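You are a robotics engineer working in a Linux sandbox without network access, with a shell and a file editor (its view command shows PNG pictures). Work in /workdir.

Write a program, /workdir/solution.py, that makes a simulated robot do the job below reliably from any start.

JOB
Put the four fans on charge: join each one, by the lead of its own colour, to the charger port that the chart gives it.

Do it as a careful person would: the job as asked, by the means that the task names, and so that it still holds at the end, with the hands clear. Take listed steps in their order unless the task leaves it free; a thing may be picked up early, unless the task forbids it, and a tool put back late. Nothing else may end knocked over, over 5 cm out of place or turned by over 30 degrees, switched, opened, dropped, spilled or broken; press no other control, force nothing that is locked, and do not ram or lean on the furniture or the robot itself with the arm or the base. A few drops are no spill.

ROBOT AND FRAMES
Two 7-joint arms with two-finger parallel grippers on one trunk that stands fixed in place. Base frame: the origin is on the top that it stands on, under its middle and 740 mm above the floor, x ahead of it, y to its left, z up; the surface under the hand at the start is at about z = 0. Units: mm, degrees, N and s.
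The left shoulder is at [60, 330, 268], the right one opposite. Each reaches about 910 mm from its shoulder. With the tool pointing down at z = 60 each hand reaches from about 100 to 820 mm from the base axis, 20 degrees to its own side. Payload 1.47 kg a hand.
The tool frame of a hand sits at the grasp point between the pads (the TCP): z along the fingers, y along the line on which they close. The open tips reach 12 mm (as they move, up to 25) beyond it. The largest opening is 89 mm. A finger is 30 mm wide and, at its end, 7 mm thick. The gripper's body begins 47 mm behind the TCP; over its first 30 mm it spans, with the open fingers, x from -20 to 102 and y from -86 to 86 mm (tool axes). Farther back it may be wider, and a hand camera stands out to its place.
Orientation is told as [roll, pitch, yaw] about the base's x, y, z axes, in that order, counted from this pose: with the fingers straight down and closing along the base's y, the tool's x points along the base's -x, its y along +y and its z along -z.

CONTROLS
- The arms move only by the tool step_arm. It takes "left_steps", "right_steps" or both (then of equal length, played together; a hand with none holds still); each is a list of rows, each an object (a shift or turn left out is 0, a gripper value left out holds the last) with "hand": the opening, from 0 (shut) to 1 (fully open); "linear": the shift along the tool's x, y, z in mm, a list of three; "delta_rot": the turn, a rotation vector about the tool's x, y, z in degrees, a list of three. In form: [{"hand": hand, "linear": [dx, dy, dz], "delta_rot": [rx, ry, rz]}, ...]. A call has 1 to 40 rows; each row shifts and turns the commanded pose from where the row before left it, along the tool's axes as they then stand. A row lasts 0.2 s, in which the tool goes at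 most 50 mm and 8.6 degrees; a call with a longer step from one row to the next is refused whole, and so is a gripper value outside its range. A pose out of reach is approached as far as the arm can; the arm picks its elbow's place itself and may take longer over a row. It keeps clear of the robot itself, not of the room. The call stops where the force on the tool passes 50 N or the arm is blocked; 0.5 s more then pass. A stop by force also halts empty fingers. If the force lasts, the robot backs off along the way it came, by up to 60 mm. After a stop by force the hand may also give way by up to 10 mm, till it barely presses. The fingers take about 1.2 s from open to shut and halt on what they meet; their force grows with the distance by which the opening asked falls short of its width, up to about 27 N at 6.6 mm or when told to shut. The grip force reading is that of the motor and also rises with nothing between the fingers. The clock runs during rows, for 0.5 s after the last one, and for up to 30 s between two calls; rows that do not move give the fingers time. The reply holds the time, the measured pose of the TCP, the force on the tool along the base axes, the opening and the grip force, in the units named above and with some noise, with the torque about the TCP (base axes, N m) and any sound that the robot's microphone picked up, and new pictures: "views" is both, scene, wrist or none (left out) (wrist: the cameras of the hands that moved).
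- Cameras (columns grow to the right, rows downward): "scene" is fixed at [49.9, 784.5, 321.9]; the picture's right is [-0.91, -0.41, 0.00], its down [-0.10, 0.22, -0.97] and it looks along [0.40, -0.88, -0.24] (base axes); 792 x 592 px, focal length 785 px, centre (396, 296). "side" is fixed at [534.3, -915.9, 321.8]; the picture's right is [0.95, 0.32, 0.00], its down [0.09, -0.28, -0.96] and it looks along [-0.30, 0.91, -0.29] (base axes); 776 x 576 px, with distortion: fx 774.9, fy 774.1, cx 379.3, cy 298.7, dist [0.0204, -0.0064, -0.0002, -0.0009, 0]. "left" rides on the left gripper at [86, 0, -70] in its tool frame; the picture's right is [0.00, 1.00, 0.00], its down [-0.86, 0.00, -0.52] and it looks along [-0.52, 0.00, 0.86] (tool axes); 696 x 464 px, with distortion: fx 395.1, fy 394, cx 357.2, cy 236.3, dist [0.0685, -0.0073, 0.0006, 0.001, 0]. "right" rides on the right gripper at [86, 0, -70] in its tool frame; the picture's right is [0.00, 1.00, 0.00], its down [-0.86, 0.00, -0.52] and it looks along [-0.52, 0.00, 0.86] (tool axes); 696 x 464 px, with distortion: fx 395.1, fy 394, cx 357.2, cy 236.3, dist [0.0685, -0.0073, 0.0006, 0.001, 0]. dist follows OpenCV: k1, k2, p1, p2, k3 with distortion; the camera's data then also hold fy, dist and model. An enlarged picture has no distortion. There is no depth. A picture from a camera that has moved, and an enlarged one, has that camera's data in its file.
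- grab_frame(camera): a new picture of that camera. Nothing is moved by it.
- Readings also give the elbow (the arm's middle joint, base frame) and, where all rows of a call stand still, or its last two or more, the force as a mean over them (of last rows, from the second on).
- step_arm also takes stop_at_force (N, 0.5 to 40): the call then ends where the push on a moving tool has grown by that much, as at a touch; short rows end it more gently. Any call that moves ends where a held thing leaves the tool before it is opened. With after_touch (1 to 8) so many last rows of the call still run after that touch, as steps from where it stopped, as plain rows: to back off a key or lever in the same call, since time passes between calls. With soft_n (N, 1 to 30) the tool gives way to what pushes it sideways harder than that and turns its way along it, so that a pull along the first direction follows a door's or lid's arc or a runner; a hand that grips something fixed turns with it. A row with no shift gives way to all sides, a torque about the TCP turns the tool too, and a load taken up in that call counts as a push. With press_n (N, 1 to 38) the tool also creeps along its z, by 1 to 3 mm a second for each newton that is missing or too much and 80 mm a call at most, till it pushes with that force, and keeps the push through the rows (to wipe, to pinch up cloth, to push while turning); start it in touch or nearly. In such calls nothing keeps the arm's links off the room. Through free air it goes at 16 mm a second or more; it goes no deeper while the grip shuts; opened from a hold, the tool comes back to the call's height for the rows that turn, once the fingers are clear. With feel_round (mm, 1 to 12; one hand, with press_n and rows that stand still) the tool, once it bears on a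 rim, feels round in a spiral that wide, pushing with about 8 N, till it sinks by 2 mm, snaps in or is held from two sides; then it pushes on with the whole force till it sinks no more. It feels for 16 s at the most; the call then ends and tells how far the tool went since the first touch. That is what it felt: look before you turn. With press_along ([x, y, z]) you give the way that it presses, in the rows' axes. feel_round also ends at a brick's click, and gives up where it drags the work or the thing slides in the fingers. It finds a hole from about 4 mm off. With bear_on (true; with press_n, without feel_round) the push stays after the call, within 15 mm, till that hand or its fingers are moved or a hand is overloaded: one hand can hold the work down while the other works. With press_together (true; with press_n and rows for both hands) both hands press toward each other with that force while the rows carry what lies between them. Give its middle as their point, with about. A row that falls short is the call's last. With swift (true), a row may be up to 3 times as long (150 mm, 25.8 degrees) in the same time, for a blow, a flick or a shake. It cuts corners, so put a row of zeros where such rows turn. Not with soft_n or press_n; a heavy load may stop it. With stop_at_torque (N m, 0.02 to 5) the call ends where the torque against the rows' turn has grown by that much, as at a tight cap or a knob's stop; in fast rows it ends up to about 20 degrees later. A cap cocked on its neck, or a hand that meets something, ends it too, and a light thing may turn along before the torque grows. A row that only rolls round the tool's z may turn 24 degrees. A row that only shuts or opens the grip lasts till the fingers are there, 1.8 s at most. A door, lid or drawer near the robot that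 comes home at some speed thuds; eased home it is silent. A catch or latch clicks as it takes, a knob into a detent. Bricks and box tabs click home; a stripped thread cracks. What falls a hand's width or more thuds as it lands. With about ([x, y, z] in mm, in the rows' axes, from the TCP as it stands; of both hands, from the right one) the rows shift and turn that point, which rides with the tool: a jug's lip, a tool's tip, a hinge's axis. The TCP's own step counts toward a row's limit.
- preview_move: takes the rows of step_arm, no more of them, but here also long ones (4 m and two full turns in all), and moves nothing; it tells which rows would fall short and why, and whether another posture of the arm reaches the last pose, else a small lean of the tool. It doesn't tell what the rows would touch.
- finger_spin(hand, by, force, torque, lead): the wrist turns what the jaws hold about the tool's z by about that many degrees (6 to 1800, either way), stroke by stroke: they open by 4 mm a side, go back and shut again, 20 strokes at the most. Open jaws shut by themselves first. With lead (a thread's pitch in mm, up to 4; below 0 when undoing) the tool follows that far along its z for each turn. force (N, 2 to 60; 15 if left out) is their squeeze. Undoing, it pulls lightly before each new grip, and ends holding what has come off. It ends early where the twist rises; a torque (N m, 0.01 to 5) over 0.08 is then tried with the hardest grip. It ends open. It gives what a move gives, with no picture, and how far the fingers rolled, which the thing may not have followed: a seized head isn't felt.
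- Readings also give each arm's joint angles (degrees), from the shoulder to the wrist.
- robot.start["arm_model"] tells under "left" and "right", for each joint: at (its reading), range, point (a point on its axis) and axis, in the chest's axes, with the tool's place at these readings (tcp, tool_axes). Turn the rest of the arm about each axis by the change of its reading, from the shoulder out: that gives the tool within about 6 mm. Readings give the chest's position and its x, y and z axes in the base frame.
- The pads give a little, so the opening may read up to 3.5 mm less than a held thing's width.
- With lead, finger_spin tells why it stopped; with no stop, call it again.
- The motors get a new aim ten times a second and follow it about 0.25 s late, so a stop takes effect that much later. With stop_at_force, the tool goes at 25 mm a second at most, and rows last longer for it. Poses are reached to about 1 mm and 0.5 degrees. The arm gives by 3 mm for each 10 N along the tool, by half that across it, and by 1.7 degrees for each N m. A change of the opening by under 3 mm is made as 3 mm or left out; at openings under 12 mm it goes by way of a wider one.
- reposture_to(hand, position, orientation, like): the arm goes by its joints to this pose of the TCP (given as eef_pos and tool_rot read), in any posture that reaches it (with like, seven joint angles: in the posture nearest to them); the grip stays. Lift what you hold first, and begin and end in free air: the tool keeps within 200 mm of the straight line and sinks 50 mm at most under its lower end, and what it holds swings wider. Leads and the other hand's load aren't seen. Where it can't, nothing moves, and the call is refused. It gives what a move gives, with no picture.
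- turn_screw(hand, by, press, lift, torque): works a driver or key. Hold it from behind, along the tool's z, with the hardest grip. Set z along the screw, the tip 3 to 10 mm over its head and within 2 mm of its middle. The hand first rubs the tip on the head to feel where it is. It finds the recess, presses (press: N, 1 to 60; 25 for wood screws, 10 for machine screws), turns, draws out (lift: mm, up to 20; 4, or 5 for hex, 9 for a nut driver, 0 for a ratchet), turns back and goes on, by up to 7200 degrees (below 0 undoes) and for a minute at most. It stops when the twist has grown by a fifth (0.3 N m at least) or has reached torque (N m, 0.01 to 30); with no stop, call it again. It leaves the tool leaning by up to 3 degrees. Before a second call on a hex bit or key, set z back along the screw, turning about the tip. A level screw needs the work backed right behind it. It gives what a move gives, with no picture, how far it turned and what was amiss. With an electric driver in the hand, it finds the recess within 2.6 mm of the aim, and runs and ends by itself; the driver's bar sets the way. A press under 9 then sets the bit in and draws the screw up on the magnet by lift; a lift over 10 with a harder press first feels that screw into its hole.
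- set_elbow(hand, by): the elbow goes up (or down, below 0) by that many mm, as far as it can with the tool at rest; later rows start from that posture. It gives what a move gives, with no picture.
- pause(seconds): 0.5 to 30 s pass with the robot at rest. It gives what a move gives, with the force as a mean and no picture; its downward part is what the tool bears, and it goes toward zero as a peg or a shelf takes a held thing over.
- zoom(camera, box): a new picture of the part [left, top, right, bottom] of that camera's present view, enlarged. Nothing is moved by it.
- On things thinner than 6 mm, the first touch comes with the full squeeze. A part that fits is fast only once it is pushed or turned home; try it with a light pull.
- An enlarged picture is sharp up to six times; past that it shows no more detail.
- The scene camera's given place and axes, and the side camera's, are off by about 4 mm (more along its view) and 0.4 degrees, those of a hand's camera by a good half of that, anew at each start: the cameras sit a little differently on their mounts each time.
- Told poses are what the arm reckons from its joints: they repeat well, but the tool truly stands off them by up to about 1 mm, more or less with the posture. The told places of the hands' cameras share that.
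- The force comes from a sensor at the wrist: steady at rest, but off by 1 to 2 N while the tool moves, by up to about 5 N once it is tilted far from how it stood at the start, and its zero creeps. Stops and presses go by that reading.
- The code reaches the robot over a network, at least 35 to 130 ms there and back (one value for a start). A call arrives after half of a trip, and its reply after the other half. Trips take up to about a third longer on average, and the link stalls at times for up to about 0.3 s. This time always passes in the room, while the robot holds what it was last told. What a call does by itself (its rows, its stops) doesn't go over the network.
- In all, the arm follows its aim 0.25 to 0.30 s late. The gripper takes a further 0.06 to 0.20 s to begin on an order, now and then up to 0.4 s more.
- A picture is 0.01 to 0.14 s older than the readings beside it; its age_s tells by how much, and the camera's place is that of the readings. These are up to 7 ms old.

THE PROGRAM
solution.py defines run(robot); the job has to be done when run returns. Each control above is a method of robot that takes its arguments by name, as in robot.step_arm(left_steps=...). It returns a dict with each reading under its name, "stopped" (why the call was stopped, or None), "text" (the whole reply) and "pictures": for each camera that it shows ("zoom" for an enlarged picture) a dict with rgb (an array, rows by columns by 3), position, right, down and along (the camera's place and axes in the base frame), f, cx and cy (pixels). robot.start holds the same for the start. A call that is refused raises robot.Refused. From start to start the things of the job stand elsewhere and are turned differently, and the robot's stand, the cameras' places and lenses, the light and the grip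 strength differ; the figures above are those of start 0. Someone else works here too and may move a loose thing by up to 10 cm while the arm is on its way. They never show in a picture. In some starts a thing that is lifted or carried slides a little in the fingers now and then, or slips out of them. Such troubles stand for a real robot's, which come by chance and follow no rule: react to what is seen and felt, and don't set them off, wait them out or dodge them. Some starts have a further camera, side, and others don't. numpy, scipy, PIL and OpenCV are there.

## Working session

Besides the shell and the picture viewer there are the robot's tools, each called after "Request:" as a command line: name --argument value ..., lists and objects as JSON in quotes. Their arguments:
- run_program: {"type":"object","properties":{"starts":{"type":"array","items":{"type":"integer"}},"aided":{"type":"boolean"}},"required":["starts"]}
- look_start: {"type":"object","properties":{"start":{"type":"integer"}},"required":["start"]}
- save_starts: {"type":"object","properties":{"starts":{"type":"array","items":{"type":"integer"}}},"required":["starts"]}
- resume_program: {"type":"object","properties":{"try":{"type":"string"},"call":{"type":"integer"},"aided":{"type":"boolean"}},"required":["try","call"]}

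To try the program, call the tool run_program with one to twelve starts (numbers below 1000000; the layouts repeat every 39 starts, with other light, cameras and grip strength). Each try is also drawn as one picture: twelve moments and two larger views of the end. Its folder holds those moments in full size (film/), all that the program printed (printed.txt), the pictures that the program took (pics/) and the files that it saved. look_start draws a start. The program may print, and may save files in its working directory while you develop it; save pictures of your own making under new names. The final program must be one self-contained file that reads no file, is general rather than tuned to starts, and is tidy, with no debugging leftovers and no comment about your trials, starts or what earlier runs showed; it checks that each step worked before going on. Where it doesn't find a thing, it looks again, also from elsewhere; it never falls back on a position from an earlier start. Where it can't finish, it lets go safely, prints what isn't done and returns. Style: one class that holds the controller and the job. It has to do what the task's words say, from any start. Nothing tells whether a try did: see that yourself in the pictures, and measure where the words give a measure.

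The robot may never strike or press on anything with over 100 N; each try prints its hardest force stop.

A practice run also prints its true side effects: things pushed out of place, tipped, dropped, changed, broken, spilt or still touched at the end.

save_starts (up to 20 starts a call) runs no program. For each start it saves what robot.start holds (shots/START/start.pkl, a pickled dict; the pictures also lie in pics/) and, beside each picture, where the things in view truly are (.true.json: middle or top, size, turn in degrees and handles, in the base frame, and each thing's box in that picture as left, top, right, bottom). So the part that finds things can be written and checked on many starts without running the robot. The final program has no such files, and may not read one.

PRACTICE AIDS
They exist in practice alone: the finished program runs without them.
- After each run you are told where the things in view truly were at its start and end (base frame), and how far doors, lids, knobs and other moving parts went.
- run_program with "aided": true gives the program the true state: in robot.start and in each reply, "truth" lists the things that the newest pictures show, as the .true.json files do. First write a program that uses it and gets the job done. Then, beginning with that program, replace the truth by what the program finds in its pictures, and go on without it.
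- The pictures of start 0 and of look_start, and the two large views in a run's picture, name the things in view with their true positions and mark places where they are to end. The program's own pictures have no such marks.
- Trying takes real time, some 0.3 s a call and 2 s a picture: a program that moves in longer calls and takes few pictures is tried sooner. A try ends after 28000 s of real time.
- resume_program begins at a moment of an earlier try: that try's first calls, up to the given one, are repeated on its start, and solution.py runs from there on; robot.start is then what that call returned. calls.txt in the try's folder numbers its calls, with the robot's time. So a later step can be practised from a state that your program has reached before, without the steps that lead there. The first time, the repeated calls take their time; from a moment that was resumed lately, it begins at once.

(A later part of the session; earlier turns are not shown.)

```bash
cd /workdir; cat src/b2_things.py
```

```text
# ---------------------------------------------------------------------------------------------
# Finding the things

def fitted_lens(lens):
    """The hand's camera where it truly sits, told by the open fingers in its picture; or None."""
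    edges = (np.concatenate([FINGER_EDGES, FINGER_EDGES[:, ::-1] * [1, -1, 1]]) - lens.place) @ lens.axes
    outline = along_segments(edges[:, 0], edges[:, 1], 1.0)
    fit = fit_outline(lens, -np.minimum(lens.rgb.max(-1), 0.5), lambda eye: outline, lens.place, lens.axes,
                      [2, 2, 4, 0.0015, 0.0015, 0.002], [7, 3, 1, 0.5])
    back = lens.axes @ fit.axes.T
    if fit.support < 0.75:
        return None
    return changed(lens, place=lens.place + back @ (lens.place - fit.place), axes=back @ lens.axes)


def slot_shade(rgb, socket):
    """What a slot lacks: colour on a fan, light on the charger."""
    return rgb.mean(-1) if socket.kind == "large" else np.maximum(tint(rgb, socket.colour), 0)


def fit_slot(view, slot):
    """The slot's exact pose from its outline, of which a lead may hide a part."""
    corners = np.array([(1, 1, 0), (1, -1, 0), (-1, -1, 0), (-1, 1, 0)]) * np.append(PLUGS[slot.kind].slot, 0) / 2
    outline = along_segments(corners, np.roll(corners, -1, 0), 0.4)
    fit = fit_outline(view, -slot_shade(view.rgb, slot), lambda eye: outline, slot.place, slot.axes,
                      [1.5, 1.5, 1e-3, 1e-4, 1e-4, 0.02], [1.8, 1.0, 0.6])
    return changed(slot, **vars(fit))


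def find_slot(view, socket, reach):
    """The socket's slot within the reach of where it is expected, or None."""
    half = np.array(PLUGS[socket.kind].slot) / 2
    step = float(np.clip(pixel_size(view, socket.place) / 2, 0.15, 0.3))
    flat, points = rectify(view, socket.place, socket.axes, half + reach + 3, step)
    shade = slot_shade(flat, socket)
    shade = shade / max(np.percentile(shade, 60), 0.03)

    def mean_over(size, shift=(0, 0)):
        blurred = cv2.blur(shade, tuple(2 * int(length / 2 / step) + 1 for length in size))
        return np.roll(blurred, (int(round(shift[1] / step)), int(round(shift[0] / step))), (0, 1))

    sides = [mean_over((1.5, 2 * half[1] - 2), (sign * (half[0] + 1.3), 0)) for sign in (1, -1)]
    sides += [mean_over((2 * half[0] - 1, 1.5), (0, sign * (half[1] + 1.3))) for sign in (1, -1)]
    contrast = np.sort(sides, 0)[:3].mean(0) - mean_over(2 * half)
    contrast[np.linalg.norm(points - socket.place, axis=-1) > reach] = 0
    fits = []
    while contrast.max() > 0.08 and len(fits) < 4 and not any(fit.support > 0.85 for fit in fits):
        place = points[np.unravel_index(contrast.argmax(), contrast.shape)]
        fits.append(fit_slot(view, changed(socket, place=place)))
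        fits[-1].contrast = contrast.max()  # DEBUG
        contrast[np.linalg.norm(points - place, axis=-1) < 3] = 0
    return max((fit for fit in fits if fit.support > 0.5), key=lambda fit: fit.support, default=None)


def meeting_point(sights, expected):
    """The point nearest to the lines of sight to a slot, at about the height where it is expected."""
    weights = [(np.eye(3) - np.outer(sight.ray, sight.ray)) * sight.support ** 4 for sight in sights]
    weights.append(0.04 * np.outer(UP, UP))
    places = [sight.place for sight in sights] + [expected]
    return np.linalg.solve(sum(weights), sum(weight @ place for weight, place in zip(weights, places)))


def fan_covers(x, y):
    """A fan's footprint about its socket."""
    return (((x > -HANDLE_LENGTH) & (x < FAN_HEAD_OFFSET) & (np.abs(y) < HANDLE_HALF_WIDTH))
            | (np.hypot(x - FAN_HEAD_OFFSET, y) < FAN_HEAD_RADIUS))


def seen_middle(view, height):
    """The point of this height in the middle of the view."""
    return at_height(view, view.place + view.axes[:, 2], height)


def find_fan(view, colour):
    """The socket of the fan of this colour, or None."""
    flat, points = rectify(view, seen_middle(view, FAN_TOP), np.eye(3), (360, 360), 3.0)
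    reach = FAN_HEAD_OFFSET + FAN_HEAD_RADIUS
    rough = match_shape(colour_mask(flat, colour), points, fan_covers, reach, 15, np.radians(np.arange(0, 360, 10)))
    flat, points = rectify(view, rough.place, np.eye(3), (135, 135), 1.2)
    fan = match_shape(colour_mask(flat, colour), points, fan_covers, reach, 8,
                      rough.heading + np.radians(np.arange(-7, 8)))
    if fan.score < 0.7:
        return None
    socket = Record(kind="small", colour=colour, place=fan.place, axes=upright(fan.heading))
    slot = find_slot(view, socket, 11)
    return slot if slot and slot.support > 0.7 else socket


def find_ports(view):
    """The charger's sockets in the order of their numbers, or None.

    They are numbered from left to right as seen from the wider side of the row.
    """
    def covers(x, y):
        return (np.abs(x) < CHARGER_HALF[0]) & (np.abs(y) < CHARGER_HALF[1])

    flat, points = rectify(view, seen_middle(view, CHARGER_TOP), np.eye(3), (360, 360), 3.0)
    box = match_shape(white_mask(flat), points, covers, np.hypot(*CHARGER_HALF), 18, np.radians(np.arange(0, 180, 4)))
    along = ((PORT_COUNT - 1) / 2 - np.arange(PORT_COUNT)) * PORT_PITCH
    for heading in (box.heading, box.heading + np.pi):
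        axes = upright(heading)
        slots = [find_slot(view, Record(kind="large", place=box.place + axes @ [PORT_OFFSET, y, 0], axes=axes), 11)
                 for y in along]
        places = np.array([slot.place if slot else box.place for slot in slots])
        good = np.array([slot is not None for slot in slots])
        while good.sum() >= PORT_COUNT - 2:
            slope, middle = np.polyfit(along[good], places[good], 1)
            row = middle + along[:, None] * slope
            misses = np.linalg.norm(places - row, axis=1) * good
            if misses.max() < 1.0 and abs(np.linalg.norm(slope) - 1) < 0.03:
                axes = upright(heading_of(slope) - np.pi / 2)
                return [Record(kind="large", place=place, axes=axes) for place in row]
            good[misses.argmax()] = False
    return None


def chart_axes(heading):
    """The axes of a chart that leans back towards the heading: x to the right, y down its face."""
    up = level(heading) * np.sin(CHART_LEAN) + UP * np.cos(CHART_LEAN)
    right = np.cross(level(heading), UP)
    return np.stack([right, -up, np.cross(up, right)], 1)


def read_digit(ink):
    """The digit that the mask is most like, and how well they agree."""
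    def blurred(mask):
        return cv2.GaussianBlur(cv2.resize(np.float32(mask), (18, 30), interpolation=cv2.INTER_AREA), (0, 0), 1.2).ravel()

    likeness = {digit: np.corrcoef(blurred(ink), blurred([[c == "#" for c in row] for row in rows.split()]))[0, 1]
                for digit, rows in DIGITS.items()}
    digit = max(likeness, key=likeness.get)
    return digit, likeness[digit]


def last_glyph(view, middle, axes):
    """The mask of the last large glyph in a row of the chart and its height over the row's middle."""
    step = 0.6
    grey = rectify(view, middle + axes[:, 0] * 125, axes, (78, 26), step)[0].mean(-1)
    ink = grey < (np.percentile(grey, 8) + np.percentile(grey, 80)) / 2
    _, labels, stats, _ = cv2.connectedComponentsWithStats(ink.astype(np.uint8))
    glyphs = [(left, top, wide, tall, label) for label, (left, top, wide, tall, _) in enumerate(stats)
              if label and abs(tall * step - DIGIT_HEIGHT) < 5 and wide * step > 7 and 0 < top < len(ink) - tall]
    if len(glyphs) < 2 or max(glyphs)[2] * step > 0.8 * DIGIT_HEIGHT or max(glyphs)[0] * step < 95:
        return None
    left, top, wide, tall, label = max(glyphs)
    return labels[top:top + tall, left:left + wide] == label, (len(ink) / 2 - top - tall / 2) * step


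def read_chart(view, foot, heading):
    """The chart near this foot and heading: its true ones and each colour's port; or None."""
    def icon_covers(x, y):
        return (np.hypot(x, y) < 20) | ((x > 0) & (x < 63) & (np.abs(y) < 8))

    axes = chart_axes(heading)
    for _ in range(3):
        flat, points = rectify(view, foot - axes[:, 1] * CHART_LENGTH / 2, axes, (380, 260), 1.5)
        icons = {colour: match_shape(colour_mask(flat, colour), points, icon_covers, 65, 6, [0]) for colour in COLOURS}
        rows = dict(zip(sorted(icons, key=lambda colour: icons[colour].place[2]), CHART_ROWS))
        feet = np.array([at_height(view, icons[colour].place, row * np.cos(CHART_LEAN)) + axes[:, 1] * row
                         for colour, row in rows.items()])
        corner = np.median(feet, 0)
        foot = corner + axes[:, 0] * ICON_OFFSET
    if min(icon.score for icon in icons.values()) < 0.5 or np.abs(feet - corner).max() > 25:
        return None
    middle = corner - axes[:, 1] * np.mean(CHART_ROWS)
    readings = []
    for heading in heading + np.radians(np.arange(-24, 25, 1.5)):
        axes = chart_axes(heading)
        foot = middle + axes @ [ICON_OFFSET, np.mean(CHART_ROWS), 0]
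        glyphs = [last_glyph(view, foot - axes[:, 1] * row, axes) for row in rows.values()]
        if None not in glyphs:
            ports, likeness = zip(*(read_digit(ink) for ink, _ in glyphs))
            if min(likeness) > 0.6 and len(set(ports)) == len(ports):
                readings.append(Record(foot=foot, heading=heading, ports=dict(zip(rows, ports)),
                                       misfit=np.abs([rise for _, rise in glyphs]).sum()))
    return min(readings, key=lambda reading: reading.misfit, default=None)


def lying_plug(colour, kind, flat, middle, heading):
    """A plug that lies on the bench with the middle of its body over this point."""
    across, height = (PLUGS[kind].width, BODY_THICKNESS)[::1 if flat else -1]
    return Record(colour=colour, kind=kind, flat=flat, across=across, height=height, along=0.0, axes=upright(heading),
                  place=np.append(middle[:2], height / 2) + level(heading) * BODY_LENGTH / 2)


def body_middle(plug):
    return plug.place - plug.axes[:, 0] * BODY_LENGTH / 2


def fit_plug(view, guess, spread, reaches):
    """The plug's pose from the outline of its body, less the part behind its boot."""
    half = np.array([BODY_LENGTH, guess.across, guess.height]) / 2 - BODY_ROUNDING
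    middle = np.array([-BODY_LENGTH / 2, 0, 0])
    corners = middle + half * (2 * np.array(list(np.ndindex(2, 2, 2))) - 1)
    around = np.array([(0, np.cos(a), np.sin(a)) for a in np.radians(np.arange(0, 360, 15))])

    def outline(eye):
        rims = np.vstack([corner + BODY_ROUNDING * around @ frame(corner - eye, [1, 0.01, 0.02]).T for corner in corners])
        sight = frame(middle - eye, [1, 0.01, 0.02])
        flat = (rims - eye) @ sight
        hull = rims[ConvexHull(flat[:, 1:] / flat[:, :1]).vertices]
        points, beside = along_segments(hull, np.roll(hull, -1, 0), 0.8)
        clear = (points[:, 0] > BODY_ROUNDING - BODY_LENGTH) | (np.abs(points @ sight[:, 1]) > 4.3)
        return points[clear], beside[clear]

    fit = fit_outline(view, tint(view.rgb, guess.colour), outline, guess.place, guess.axes, spread, reaches)
    return changed(guess, **vars(fit))


def fit_lying(view, guess):
    """The pose of a plug that lies on the bench, from a guess that is a few mm off at most."""
    return fit_plug(view, guess, [3, 3, 0.1, 0.005, 0.005, 0.1], [3.5, 1.8, 1.0])


def fit_askew(view, guess):
    """A plug that its lead may have rolled or propped up, in the pose that the fingers will roll it to."""
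    fit = max((fit_plug(view, changed(guess, axes=guess.axes @ turn([roll, 0, 0])), [3, 3, 2, 0.3, 0.1, 0.1], [3.5, 1.8, 1.0])
               for roll in (0.0, -0.6, 0.6)), key=lambda fit: fit.support)
    middle, axes = body_middle(fit), frame(fit.axes[:, 0], UP)
    flat = guess.flat == (abs(fit.axes[2, 2]) > abs(fit.axes[2, 1]))
    plug = lying_plug(guess.colour, guess.kind, flat, at_height(view, middle, guess.height / 2), heading_of(axes[:, 0]))
    if abs(axes[2, 0]) > 0.06 or middle[2] > plug.height / 2 + 2:
        plug = changed(plug, place=fit.place - UP * 0.4, axes=axes)
    return changed(plug, support=fit.support)


def plug_covers(x, y):
    """The footprint of a plug of middling width with its boot, about the middle of its body."""
    behind = -BODY_LENGTH / 2 - x
    return (((np.abs(x) < BODY_LENGTH / 2) & (np.abs(y) < 7.0))
            | ((behind >= 0) & (behind < BOOT_LENGTH + 6) & (np.abs(y) < 3.3 - behind / 10)))


def lead_mask(flat, colour):
    """Where a lead is in a view rectified to mm; glare leaves only the rim of a plug coloured."""
    mask = colour_mask(flat, colour).astype(np.uint8)
    washed_out = cv2.morphologyEx(mask, cv2.MORPH_CLOSE, disc(10)) & (flat.min(-1) > 0.55)
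    return cv2.morphologyEx(mask | washed_out, cv2.MORPH_CLOSE, disc(1))


def plug_shapes(view, colour, middle, half):
    """The places and headings of the patches of this colour that are shaped like a plug."""
    flat, points = rectify(view, np.append(middle[:2], BODY_THICKNESS * 0.75), np.eye(3), half, 1.0)
    mask = lead_mask(flat, colour)
    thick = cv2.morphologyEx(mask, cv2.MORPH_OPEN, disc(3))
    _, labels, stats, centres = cv2.connectedComponentsWithStats(thick)
    for label, (column, row) in enumerate(centres.astype(int)):
        if not label or stats[label, cv2.CC_STAT_AREA] > 1500:
            continue
        near = np.s_[max(row - 60, 0):row + 61, max(column - 60, 0):column + 61]
        left = labels[near] == label
        while left.sum() > 90:
            own = mask[near] & cv2.dilate(left.astype(np.uint8), disc(18))
            shape = match_shape(own, points[near], plug_covers, 30, 4, np.radians(np.arange(0, 360, 8)))
            x, y, _ = np.moveaxis((points[near] - shape.place) @ upright(shape.heading), -1, 0)
            body = (np.abs(x + 4) < 22) & (np.abs(y) < 11)
            if shape.score < 0.35 or not (left & body).any():
                break
            yield shape
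            left &= ~body
            mask[near][body] = 0


def find_plugs(view, colour, kinds, middle, half):
    """The plugs of this colour and these kinds on the bench, within the half sizes of the middle.

    On their sides the kinds look alike, and the first of them is assumed.
    """
    found = []
    for shape in plug_shapes(view, colour, middle, half):
        size = pixel_size(view, shape.place)
        guesses = [(kind, True) for kind in kinds] + [(kinds[0], False)]
        fits = [fit_lying(view, lying_plug(colour, kind, flat, shape.place, shape.heading)) for kind, flat in guesses]
        best = max(fits, key=lambda fit: fit.support + 0.1 * fit.flat)
        best.all = np.array([f.support for f in fits])  # DEBUG
        ends = project(view, best.place - np.outer([0, BODY_LENGTH], best.axes[:, 0]))
        if best.support > 0.55 and in_picture(view, ends, 6 / size).all():
            found.append(best)
    return found


def other_lead_points(view, colour):
    """Points of the bench that are hidden from the camera by leads of the other colours."""
    flat, points = rectify(view, seen_middle(view, CORD_THICKNESS), np.eye(3), (380, 400), 1.5)
    return points[np.any([colour_mask(flat, other) for other in COLOURS if other != colour], 0)]


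def lead_points(views, colour, middle, fan):
    """Points in space that have the lead's colour in all the views, the fan of that colour aside."""
    def off_the_fan(view, points):
        x, y, _ = np.moveaxis((at_height(view, points, FAN_TOP - 12) - fan.place) @ fan.axes, -1, 0)
        return ~np.any([fan_covers(x + dx, y + dy) for dx in (-14, 0, 14) for dy in (-14, 0, 14)], 0)

    masks = []
    for view in views:
        flat, points = rectify(view, np.append(middle[:2], 0), np.eye(3), (330, 330), 1.0)
        masks.append(np.float32(lead_mask(flat, colour) & off_the_fan(view, points)))
    lines = at_height(views[0], points[masks[0] > 0], np.arange(0.0, 130, 1.5)[:, None, None])
    if not lines.size:
        return np.empty((0, 3))
    agreement = np.ones(lines.shape[:2])
    for view, mask in zip(views[1:], masks[1:]):
        agreement *= sample(cv2.GaussianBlur(mask, (0, 0), 1.5), (at_height(view, lines, 0) - points[0, 0])[..., :2])
    best = agreement.argmax(0)
    return lines[best, np.arange(len(best))][agreement.max(0) > 0.2]


def cord_pieces(points, end):
    """Level pieces of a lead, as things to pinch, each with its distance from the end along the lead."""
    _, kept = np.unique(np.floor(points / 2.5), axis=0, return_index=True)
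    points = points[kept]
    tree = cKDTree(points)
    along = dijkstra(tree.sparse_distance_matrix(tree, 11.0).tocsr(), indices=tree.query(end)[1])
    along = np.minimum(along, 100 + 2 * np.linalg.norm(points - end, axis=1))
    pieces = []
    for index in np.argsort(along):
        near = np.array(tree.query_ball_point(points[index], 15.0))
        middle = points[near].mean(0)
        if len(near) < 10 or any(np.linalg.norm(middle - body_middle(piece)) < 14 for piece in pieces):
            continue
        _, spread, (way, _, _) = np.linalg.svd(points[near] - middle, full_matrices=False)
        if spread[0] > 1.5 * spread[1] and abs(way[2]) < 0.5:
            heading = heading_of(way * -np.sign((points[near] - middle) @ way @ (along[near] - along[index]) + 1e-9))
            pieces.append(Record(place=middle + level(heading) * BODY_LENGTH / 2, axes=upright(heading),
                                 flat=True, across=CORD_THICKNESS, height=CORD_THICKNESS, along=along[index]))
    return pieces
```

```bash
cd /workdir; cat src/c_move.py
```

```text
# ---------------------------------------------------------------------------------------------
# Grips and obstacles

def grip_at(tilt, height, behind):
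    """The tool's pose in the frame of a lying thing of this height, pinched with this slant.

    The fingers' lower corner stays just off the bench, so far behind the thing's front face.
    """
    sin, cos = np.sin(tilt), np.cos(tilt)
    axes = frame([sin, 0, cos], [cos, 0, -sin])
    corner = np.array([-behind, 0, 1.0 - height / 2])
    return Record(place=corner + axes @ [FINGER_HALF_WIDTH, 0, -FINGER_TIP], axes=axes, tilt=tilt)


def seating_grips(plug):
    """Grips that leave the front of the plug free for its socket; the best first."""
    return [grip_at(tilt, plug.height, 2 * FINGER_HALF_WIDTH * np.sin(tilt) + 1.8) for tilt in SEATING_TILTS]


def carrying_grips(thing):
    """Grips from either end of a thing that only has to be laid elsewhere; the best first."""
    about_face = Record(place=np.array([-BODY_LENGTH, 0, 0]), axes=upright(np.pi))
    grips = [grip_at(tilt, thing.height, BODY_LENGTH / 2 + FINGER_HALF_WIDTH * np.sin(tilt) ** 4)
             for tilt in CARRYING_TILTS]
    return [either for grip in grips for either in (grip, compose(about_face, grip))]


def seated_tools(socket, held):
    """The two poses of the tool in which the held plug is home in the socket."""
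    face = socket.axes[:, 0 if held.flat else 1]
    return [compose(Record(place=socket.place, axes=frame(-UP, way * face)), inverted(held)) for way in (1, -1)]


def raised(pose, height):
    return changed(pose, place=pose.place + UP * height)


def shifted(pose, along_its_axes):
    return changed(pose, place=pose.place + pose.axes @ along_its_axes)


def other_hand(hand):
    return HANDS[hand == "left"]


def hand_near(point):
    return HANDS[int(point[1] < 0)]


def other_end(key):
    colour, kind = key
    return colour, "small" if kind == "large" else "large"


def joined(postures):
    """Several pairs of postures and their costs as one."""
    return [np.concatenate(part) for part in zip(*postures)]


def furniture_solids(fans, ports, chart):
    """The fans on their tray, the charger, and the chart with all that lies behind it."""
    def standing(thing, x, half, top, rounding=0.0):
        middle = (thing.place + thing.axes[:, 0] * x) * [1, 1, 0]
        return prism(middle, [*half, top], thing.axes, rounding)

    solids = []
    for fan in fans:
        solids += [standing(fan, 9, (107, 62), 10), standing(fan, -33, (53, HANDLE_HALF_WIDTH), FAN_TOP),
                   standing(fan, -40, (12, 32), 30)]
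        solids += [standing(fan, 58.5, (0, 0), top, radius) for radius, top in ((46, 42), (36, 48), (28, 52))]
    charger = changed(ports[0], place=np.mean([port.place for port in ports], 0))
    solids += [standing(charger, -PORT_OFFSET, CHARGER_HALF, CHARGER_TOP), standing(charger, -PORT_OFFSET, (12, 143), 6)]
    axes = chart_axes(chart.heading)
    solids += [prism(chart.foot + axes @ [0, -CHART_LENGTH / 2, 150], [CHART_HALF_WIDTH, CHART_LENGTH / 2, 150], axes),
               standing(Record(place=chart.foot, axes=upright(chart.heading)), 330, (100, 2000), 2000)]
    return solids


# ---------------------------------------------------------------------------------------------
# The controller and the job

class Setback(Exception):
    """A step did not work."""


class Awkward(Setback):
    """A thing can't be taken where it lies."""


import time  # DEBUG
def log(*things):  # DEBUG
    np.set_printoptions(precision=2, suppress=True, linewidth=200)  # DEBUG
    with open("log.txt", "a") as file:  # DEBUG
        print(*[round(float(t), 2) if isinstance(t, (float, np.floating)) else t for t in things], file=file)  # DEBUG
class FanCharging:
    """The robot's controls, the planning of its moves, and the job.

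    A key is a plug's colour and kind; it also names the socket that the plug belongs in.
    """

    def __init__(self, robot):
        self.robot = robot
        self.state = robot.start
        self.calls = 0  # DEBUG
        self.truth = {}  # DEBUG
        chest, chest_axes = np.array(self.state["chest position"]), np.array(self.state["chest axes"])
        self.chain = {h: arm_chain(self.state["arm_model"][h], chest, chest_axes) for h in HANDS}
        self.lens = {h: self.in_tool(h, as_view(self.state["pictures"][h])) for h in HANDS}
        self.mount = {h: Record(place=np.zeros(3), axes=np.eye(3)) for h in HANDS}
        self.gains = {h: np.ones(3, np.float32) for h in HANDS}
        self.solids = robot_solids(self.chain.values())
        self.solids += [prism(picture["position"], [40, 40, 40])
                        for name, picture in self.state["pictures"].items() if name not in HANDS]
        self.keep_out = [prism(chain.points[0] * [1, 1, 0], [0, 0, chain.points[0][2]], rounding=COLUMN_KEEP_OUT)
                         for chain in self.chain.values()]
        self.furniture = [prism([550, 0, 0], [400, 450, 210]), prism([730, 0, 0], [250, 450, 290]),
                          prism([830, 0, 0], [200, 2000, 2000])]
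        self.random = np.random.default_rng(0)
        self.fans, self.ports, self.chart, self.sockets = {}, None, None, {}
        self.seated = set()
        self.last_seen = {}
        self.mishaps = []
        self.depth_error = dict.fromkeys(HANDS, 0.0)
        self.other_leads = np.empty((0, 3))
        self.held = None
        self.popped = False

    # -----------------------------------------------------------------------------------------
    # Readings and controls

    def act(self, control, **arguments):
        """Works a control, and notices if a plug is pulled out or lost meanwhile."""
        self.state = getattr(self.robot, control)(**arguments)
        self.calls += 1  # DEBUG
        if self.state["time"] > 1100: raise TimeoutError  # DEBUG
        heard = [line for line in self.state["text"].split("\n") if "heard" in line]  # DEBUG
        if heard or self.state["stopped"]: log("      #", self.calls, control, heard, str(self.state["stopped"])[:150])  # DEBUG
        self.popped |= self.heard("pop")
        held = self.held
        if held and ("left the tool" in str(self.state["stopped"]) or self.opening(held.hand) < held.across - 2.5):
            log("   LOST", self.pose(held.hand).place, self.opening(held.hand))  # DEBUG
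            self.held, self.last_seen[held.key] = None, self.pose(held.hand).place
            self.set_opening(held.hand, held.across + 12)
            self.lift(held.hand, 30)
            raise Setback("it slipped out of the fingers")

    def heard(self, sound):
        return any("heard" in line and sound in line for line in self.state["text"].splitlines())

    def pose(self, hand):
        angles = Rotation.from_euler("xyz", self.state[f"{hand}_tool_rot"], degrees=True)
        return Record(place=np.array(self.state[f"{hand}_eef_pos"]), axes=angles.as_matrix() @ FINGERS_DOWN)

    def joints(self, hand):
        return np.radians(self.state[f"{hand}_joint angles"])

    def force(self, hand):
        return np.array(self.state[f"{hand}_force"])

    def opening(self, hand):
        return self.state[f"{hand}_grip_width"]

    def in_tool(self, hand, pose):
        return compose(inverted(self.pose(hand)), pose)

    def distance(self, hand, pose):
        return np.linalg.norm(self.pose(hand).place - pose.place)

    def set_opening(self, hand, width):
        self.act("step_arm", **{f"{hand}_steps": [{"hand": float(np.clip(width / FULL_OPENING, 0, 1))}]})

    def trace(self, hand, poses, **options):
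        """Moves the tool through the poses, a row for each; tells whether it was stopped."""
        rows = [{"linear": ((after.place - before.place) @ before.axes).tolist(),
                 "delta_rot": np.degrees(turn_between(before.axes, after.axes)).tolist()}
                for before, after in zip([self.pose(hand)] + poses, poses)]
        for first in range(0, len(rows), 40):
            self.act("step_arm", **{f"{hand}_steps": rows[first:first + 40]}, **options)
            if self.state["stopped"]:
                return True
        return False

    def glide(self, hand, goal, step=30.0, still=0, **options):
        """Moves the tool along a straight line, then rests some rows; tells whether it was stopped."""
        now = self.pose(hand)
        twist = turn_between(now.axes, goal.axes)
        count = int(max(self.distance(hand, goal) / step, np.linalg.norm(twist) / 0.12)) + 1
        poses = [Record(place=now.place + share * (goal.place - now.place), axes=now.axes @ turn(share * twist))
                 for share in np.arange(1, count + 1) / count]
        return self.trace(hand, poses + [goal] * still, **options)

    def settle(self, hand, goal):
        """Moves the tool to the pose, and corrects what it is off sideways."""
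        for _ in range(3):
            self.glide(hand, goal, step=8, still=2)
            if np.linalg.norm((self.pose(hand).place - goal.place)[:2]) < 0.35:
                break

    def lift(self, hand, height, step=30.0):
        self.glide(hand, raised(self.pose(hand), height), step)

    def rest(self):
        self.act("pause", seconds=0.5)

    def corrected(self, hand, reply, name):
        """The reply's picture as a view, with its true colours and its camera's true place."""
        view = as_view(reply["pictures"][name])
        self.calls += 1  # DEBUG
        log("      pic", self.calls, hand)  # DEBUG
        self.truth = {t["name"]: t for t in (reply.get("truth") or [])}  # DEBUG
        true = compose(view, self.mount[hand])
        return changed(view, rgb=view.rgb * self.gains[hand], place=true.place, axes=true.axes)

    def picture(self, hand):
        return self.corrected(hand, self.robot.grab_frame(camera=hand), hand)

    def close_up(self, hand, point, radius):
        """An enlarged picture of what lies within the radius of the point."""
        camera = compose(self.pose(hand), self.lens[hand])
        size = np.array(camera.rgb.shape[1::-1])
        half = size * np.clip(radius / pixel_size(camera, point) / size[1], 1 / 12, 1 / 2)
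        middle = np.clip(project(camera, point), half, size - half)
        box = np.round(np.concatenate([middle - half, middle + half])).astype(int).tolist()
        return self.corrected(hand, self.robot.zoom(camera=hand, box=box), "zoom")

    # -----------------------------------------------------------------------------------------
    # Planning and making free moves

    def obstacles(self):
        """Everything that stands on the bench, with the plugs that are already in their sockets."""
        standing = [prism(self.sockets[key].place + UP * 22, [5, 9, 22], self.sockets[key].axes)
                    for key in self.seated]
        return self.solids + self.furniture + standing

    def anchor(self, key):
        """Where the other end of the plug's lead is plugged in, or None."""
        return self.sockets[other_end(key)].place if other_end(key) in self.seated else None

    def hand_room(self, place, axes, opening):
        """How far a hand in each of these poses stays from the obstacles."""
        spheres = hand_spheres(opening)
        middles = place[..., None, :] + spheres[:, :3] @ axes.swapaxes(-1, -2)
        return (distance_to(self.obstacles() + self.keep_out, middles) - spheres[:, 3]).min(-1)

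    def covering(self, hand, joints, opening):
        """The middles and radii of the spheres that cover the hand, then the arm, in these postures."""
        tcp, tool, points, _ = forward(self.chain[hand], joints)
        spheres = hand_spheres(opening)
        links, link_radii = arm_spheres(points)
        middles = np.concatenate([tcp[..., None, :] + spheres[:, :3] @ tool.swapaxes(-1, -2), links], -2)
        return middles, np.concatenate([spheres[:, 3], link_radii])

    def clearance(self, hand, joints, opening, alone=False):
        """How far the arm stays from everything else in each posture; alone: the other arm aside."""
        middles, radii = self.covering(hand, joints, opening)
        points = forward(self.chain[hand], joints)[2]
        of_hand = np.arange(len(radii)) < len(hand_spheres(opening))
        gaps = [distance_to(self.obstacles(), middles) - radii, middles[..., 2] - radii,
                distance_to(self.keep_out, middles[..., of_hand, :]) - radii[of_hand]]
        for share in (0.35, 0.7):
            upper_arm = points[..., 1, None, :] * (1 - share) + points[..., 2, None, :] * share
            gaps.append(np.linalg.norm(middles[..., of_hand, :] - upper_arm, axis=-1) - radii[of_hand] - 50)
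        if not alone:
            other = other_hand(hand)
            theirs, their_radii = self.covering(other, self.joints(other), self.opening(other))
            big, their_big = radii > 12, their_radii > 12
            apart = np.linalg.norm(middles[..., big, None, :] - theirs[their_big], axis=-1)
            gaps.append((apart - radii[big, None] - their_radii[their_big] - 20).min(-1))
        return np.concatenate(gaps, -1).min(-1)

    def postures(self, hand, pose, opening, drop=0.0, alone=False):
        """Postures that hold the pose, and the same pose lower by drop; with how awkward each is."""
        chain, position, tool = self.chain[hand], pose.place, pose.axes
        if self.hand_room(position - UP * drop, tool, opening) < 0:
            return np.empty((0, 7)), np.empty(0)
        seeds = self.random.uniform(np.radians([-40, -80, -110, 70, -80, 30, -180]),
                                    np.radians([150, 70, 50, 160, 80, 130, 180]), (48, 7))
        joints, arrived = inverse(chain, np.vstack([seeds, self.joints(hand)]), position, tool)
        joints = joints[arrived]
        joints[:, 6] = (joints[:, 6] + np.pi) % (2 * np.pi) - np.pi
        cost, lower = np.zeros(len(joints)), joints
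        for depth in sorted({0.0, drop / 2, drop}):
            if not len(joints):
                break
            lower, arrived = inverse(chain, lower, position - UP * depth, tool)
            gap, margin = self.clearance(hand, lower, opening, alone), joint_margin(chain, lower)
            cost = np.maximum(cost, 8 * np.maximum(0.3 - margin, 0) + 8 * np.maximum(lower[:, 3] - 2.75, 0)
                              + 4 * np.maximum(0.6 - lower[:, 5], 0))
            fit = arrived & (gap > 0) & (margin > 0.07) & (lower[:, 3] < 2.97) & (lower[:, 5] > 0.15)
            joints, lower, cost = joints[fit], lower[fit], cost[fit]
        return joints, cost + 0.25 * np.linalg.norm(joints[:, :6] - EASY_POSTURE, axis=1)

    def in_straight_reach(self, hand, goals):
        """For each pose, whether the hand gets there along a straight line without hitting anything."""
        chain, now, opening = self.chain[hand], self.pose(hand), self.opening(hand)
        shifts = np.array([goal.place - now.place for goal in goals])
        twists = np.array([turn_between(now.axes, goal.axes) for goal in goals])
        joints, fit = np.tile(self.joints(hand), (len(goals), 1)), np.ones(len(goals), bool)
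        least = min(0.0, self.clearance(hand, joints[0], opening) - 0.5)
        for share in np.linspace(0, 1, 13)[1:]:
            joints, arrived = inverse(chain, joints, now.place + share * shifts, now.axes @ turn(share * twists), 8)
            fit &= (arrived & (self.clearance(hand, joints, opening) > least)
                    & (joint_margin(chain, joints) > 0.03) & (joints[:, 3] < 2.97))
        return fit

    @staticmethod
    def effort(start, goal):
        """What a move between postures costs."""
        return 0.25 * np.linalg.norm(goal - start, axis=-1)

    def route(self, hand, start, goal, opening, alone=False):
        """Postures to pass through so that the TCP goes over an arch, or straight, and hits nothing.

        A held lead whose other end is plugged in is left slack on the way.
        """
        chain = self.chain[hand]
        anchor = self.anchor(self.held.key) if self.held and self.held.hand == hand else None
        ends = forward(chain, np.stack([start, goal]))[0]
        count = int(max(np.abs(goal - start).max() / 0.12, np.linalg.norm(ends[1] - ends[0]) / 20, 4)) + 1
        share = np.linspace(0, 1, count)[:, None]
        least = min(0.0, self.clearance(hand, start, opening, alone) - 0.5)
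        for lift in (60, 130, 0) if ends[:, 2].min() < 240 and count > 5 else (0, 60, 130):
            line = ends[0] + share * (ends[1] - ends[0]) + UP * lift * np.minimum(1, 4 * np.minimum(share, 1 - share))
            if anchor is not None:
                stretch = np.linalg.norm(line - anchor, axis=1)
                if stretch.max() > max(SLACK_REACH, stretch[0] + 10, stretch[-1] + 10):
                    continue
            path, arrived = inverse(chain, start + share * (goal - start), line)
            if not (arrived.all() and np.abs(np.diff(path, axis=0)).max() < 0.4 and path[1:, 3].max() < 3.0
                    and joint_margin(chain, path[1:]).min() > 0.01
                    and self.clearance(hand, path, opening, alone).min() > least):
                continue
            stops, at = [], 0
            while at < count - 1:
                for to in range(count - 1, at, -1):
                    cut = np.linspace(path[at], path[to], to - at + 1)
                    stray = forward(chain, cut)[0] - line[at:to + 1]
                    if (np.abs(stray).max() < 35 and stray[:, 2].min() > -10 - lift / 4
                            and self.clearance(hand, cut, opening, alone).min() > least):
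                        break
                stops.append(path[to])
                at = to
            return stops
        return None

    def follow(self, hand, stops):
        """Goes through the postures, by rows where the arm refuses; tells whether it came to the last."""
        for joints in stops:
            count = int(np.abs(joints - self.joints(hand)) @ [20, 20, 14, 14, 8, 8, 8]) + 3
            tcp, tool, _, _ = forward(self.chain[hand], np.linspace(self.joints(hand), joints, count))
            poses = [Record(place=place, axes=axes) for place, axes in zip(tcp[1:], tool[1:])]
            angles = Rotation.from_matrix(tool[-1] @ FINGERS_DOWN).as_euler("xyz", degrees=True)
            try:
                self.act("reposture_to", hand=hand, position=tcp[-1].tolist(), orientation=angles.tolist(),
                         like=np.degrees(joints).tolist())
            except self.robot.Refused:
                import sys; log("   refused", hand, tcp[-1].round(), np.degrees(joints).round(), str(sys.exc_info()[1])[:200])  # DEBUG
                self.trace(hand, poses)
            log("      at", self.calls, hand, self.state["time"], tcp[-1].round(), np.degrees(joints).round(), np.abs(np.degrees(self.joints(hand) - joints)).max().round(), self.force(hand))  # DEBUG
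            if self.state["stopped"] or self.distance(hand, poses[-1]) > 8:
                log("   astray", self.distance(hand, poses[-1]), self.state["text"][:300].replace("\n", " "))  # DEBUG
                return False
        return True

    def travel(self, hand, goals, costs):
        """Takes the hand to the best of these postures that it can get to, an empty one if need be by its home."""
        for by_home in (False, True):
            if by_home and not (len(goals) and self.held is None and self.go_home(hand)):
                break
            if self.go_straight(hand, goals, costs):
                return True
        return False

    def go_straight(self, hand, goals, costs):
        """Takes the hand to the best of these postures that has a route from where it is."""
        ranked = goals[np.argsort(costs + self.effort(self.joints(hand), goals))[:16]]
        routes = (self.route(hand, self.joints(hand), goal, self.opening(hand)) for goal in ranked)
        return any(self.follow(hand, stops) for stops in islice(filter(None, routes), 3))

    def go_home(self, hand):
        """Takes the hand out of the way, up at its own side."""
        home = Record(place=np.array([300.0, SIDE[hand] * 500, 350]), axes=FINGERS_DOWN)
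        if self.distance(hand, home) < 10:
            return True
        for rise in (0, 60, 60):
            if rise:
                self.lift(hand, rise)
            turned = [changed(home, axes=upright(angle) @ home.axes) for angle in np.radians([0, 90, 180, 270])]
            if self.go_straight(hand, *joined(self.postures(hand, pose, FULL_OPENING) for pose in turned)):
                return True
        return False

    def look_at(self, hand, point, distance, headings=(0.0,), slant=0.0):
        """Brings the hand's camera to face the point from above; gives its picture, or None.

        A heading is the way from the camera towards the fingers; slant tips the view that way.
        """
        self.go_home(other_hand(hand))
        found = []
        for heading in headings:
            along = level(heading) * np.sin(slant) - UP * np.cos(slant)
            camera = Record(place=point - distance * along, axes=frame(np.cross(UP, level(heading)), along))
            found.append(self.postures(hand, compose(camera, inverted(self.lens[hand])), FULL_OPENING + 20))
        if not self.travel(hand, *joined(found)):
            return None
        self.rest()
        return self.picture(hand)
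```

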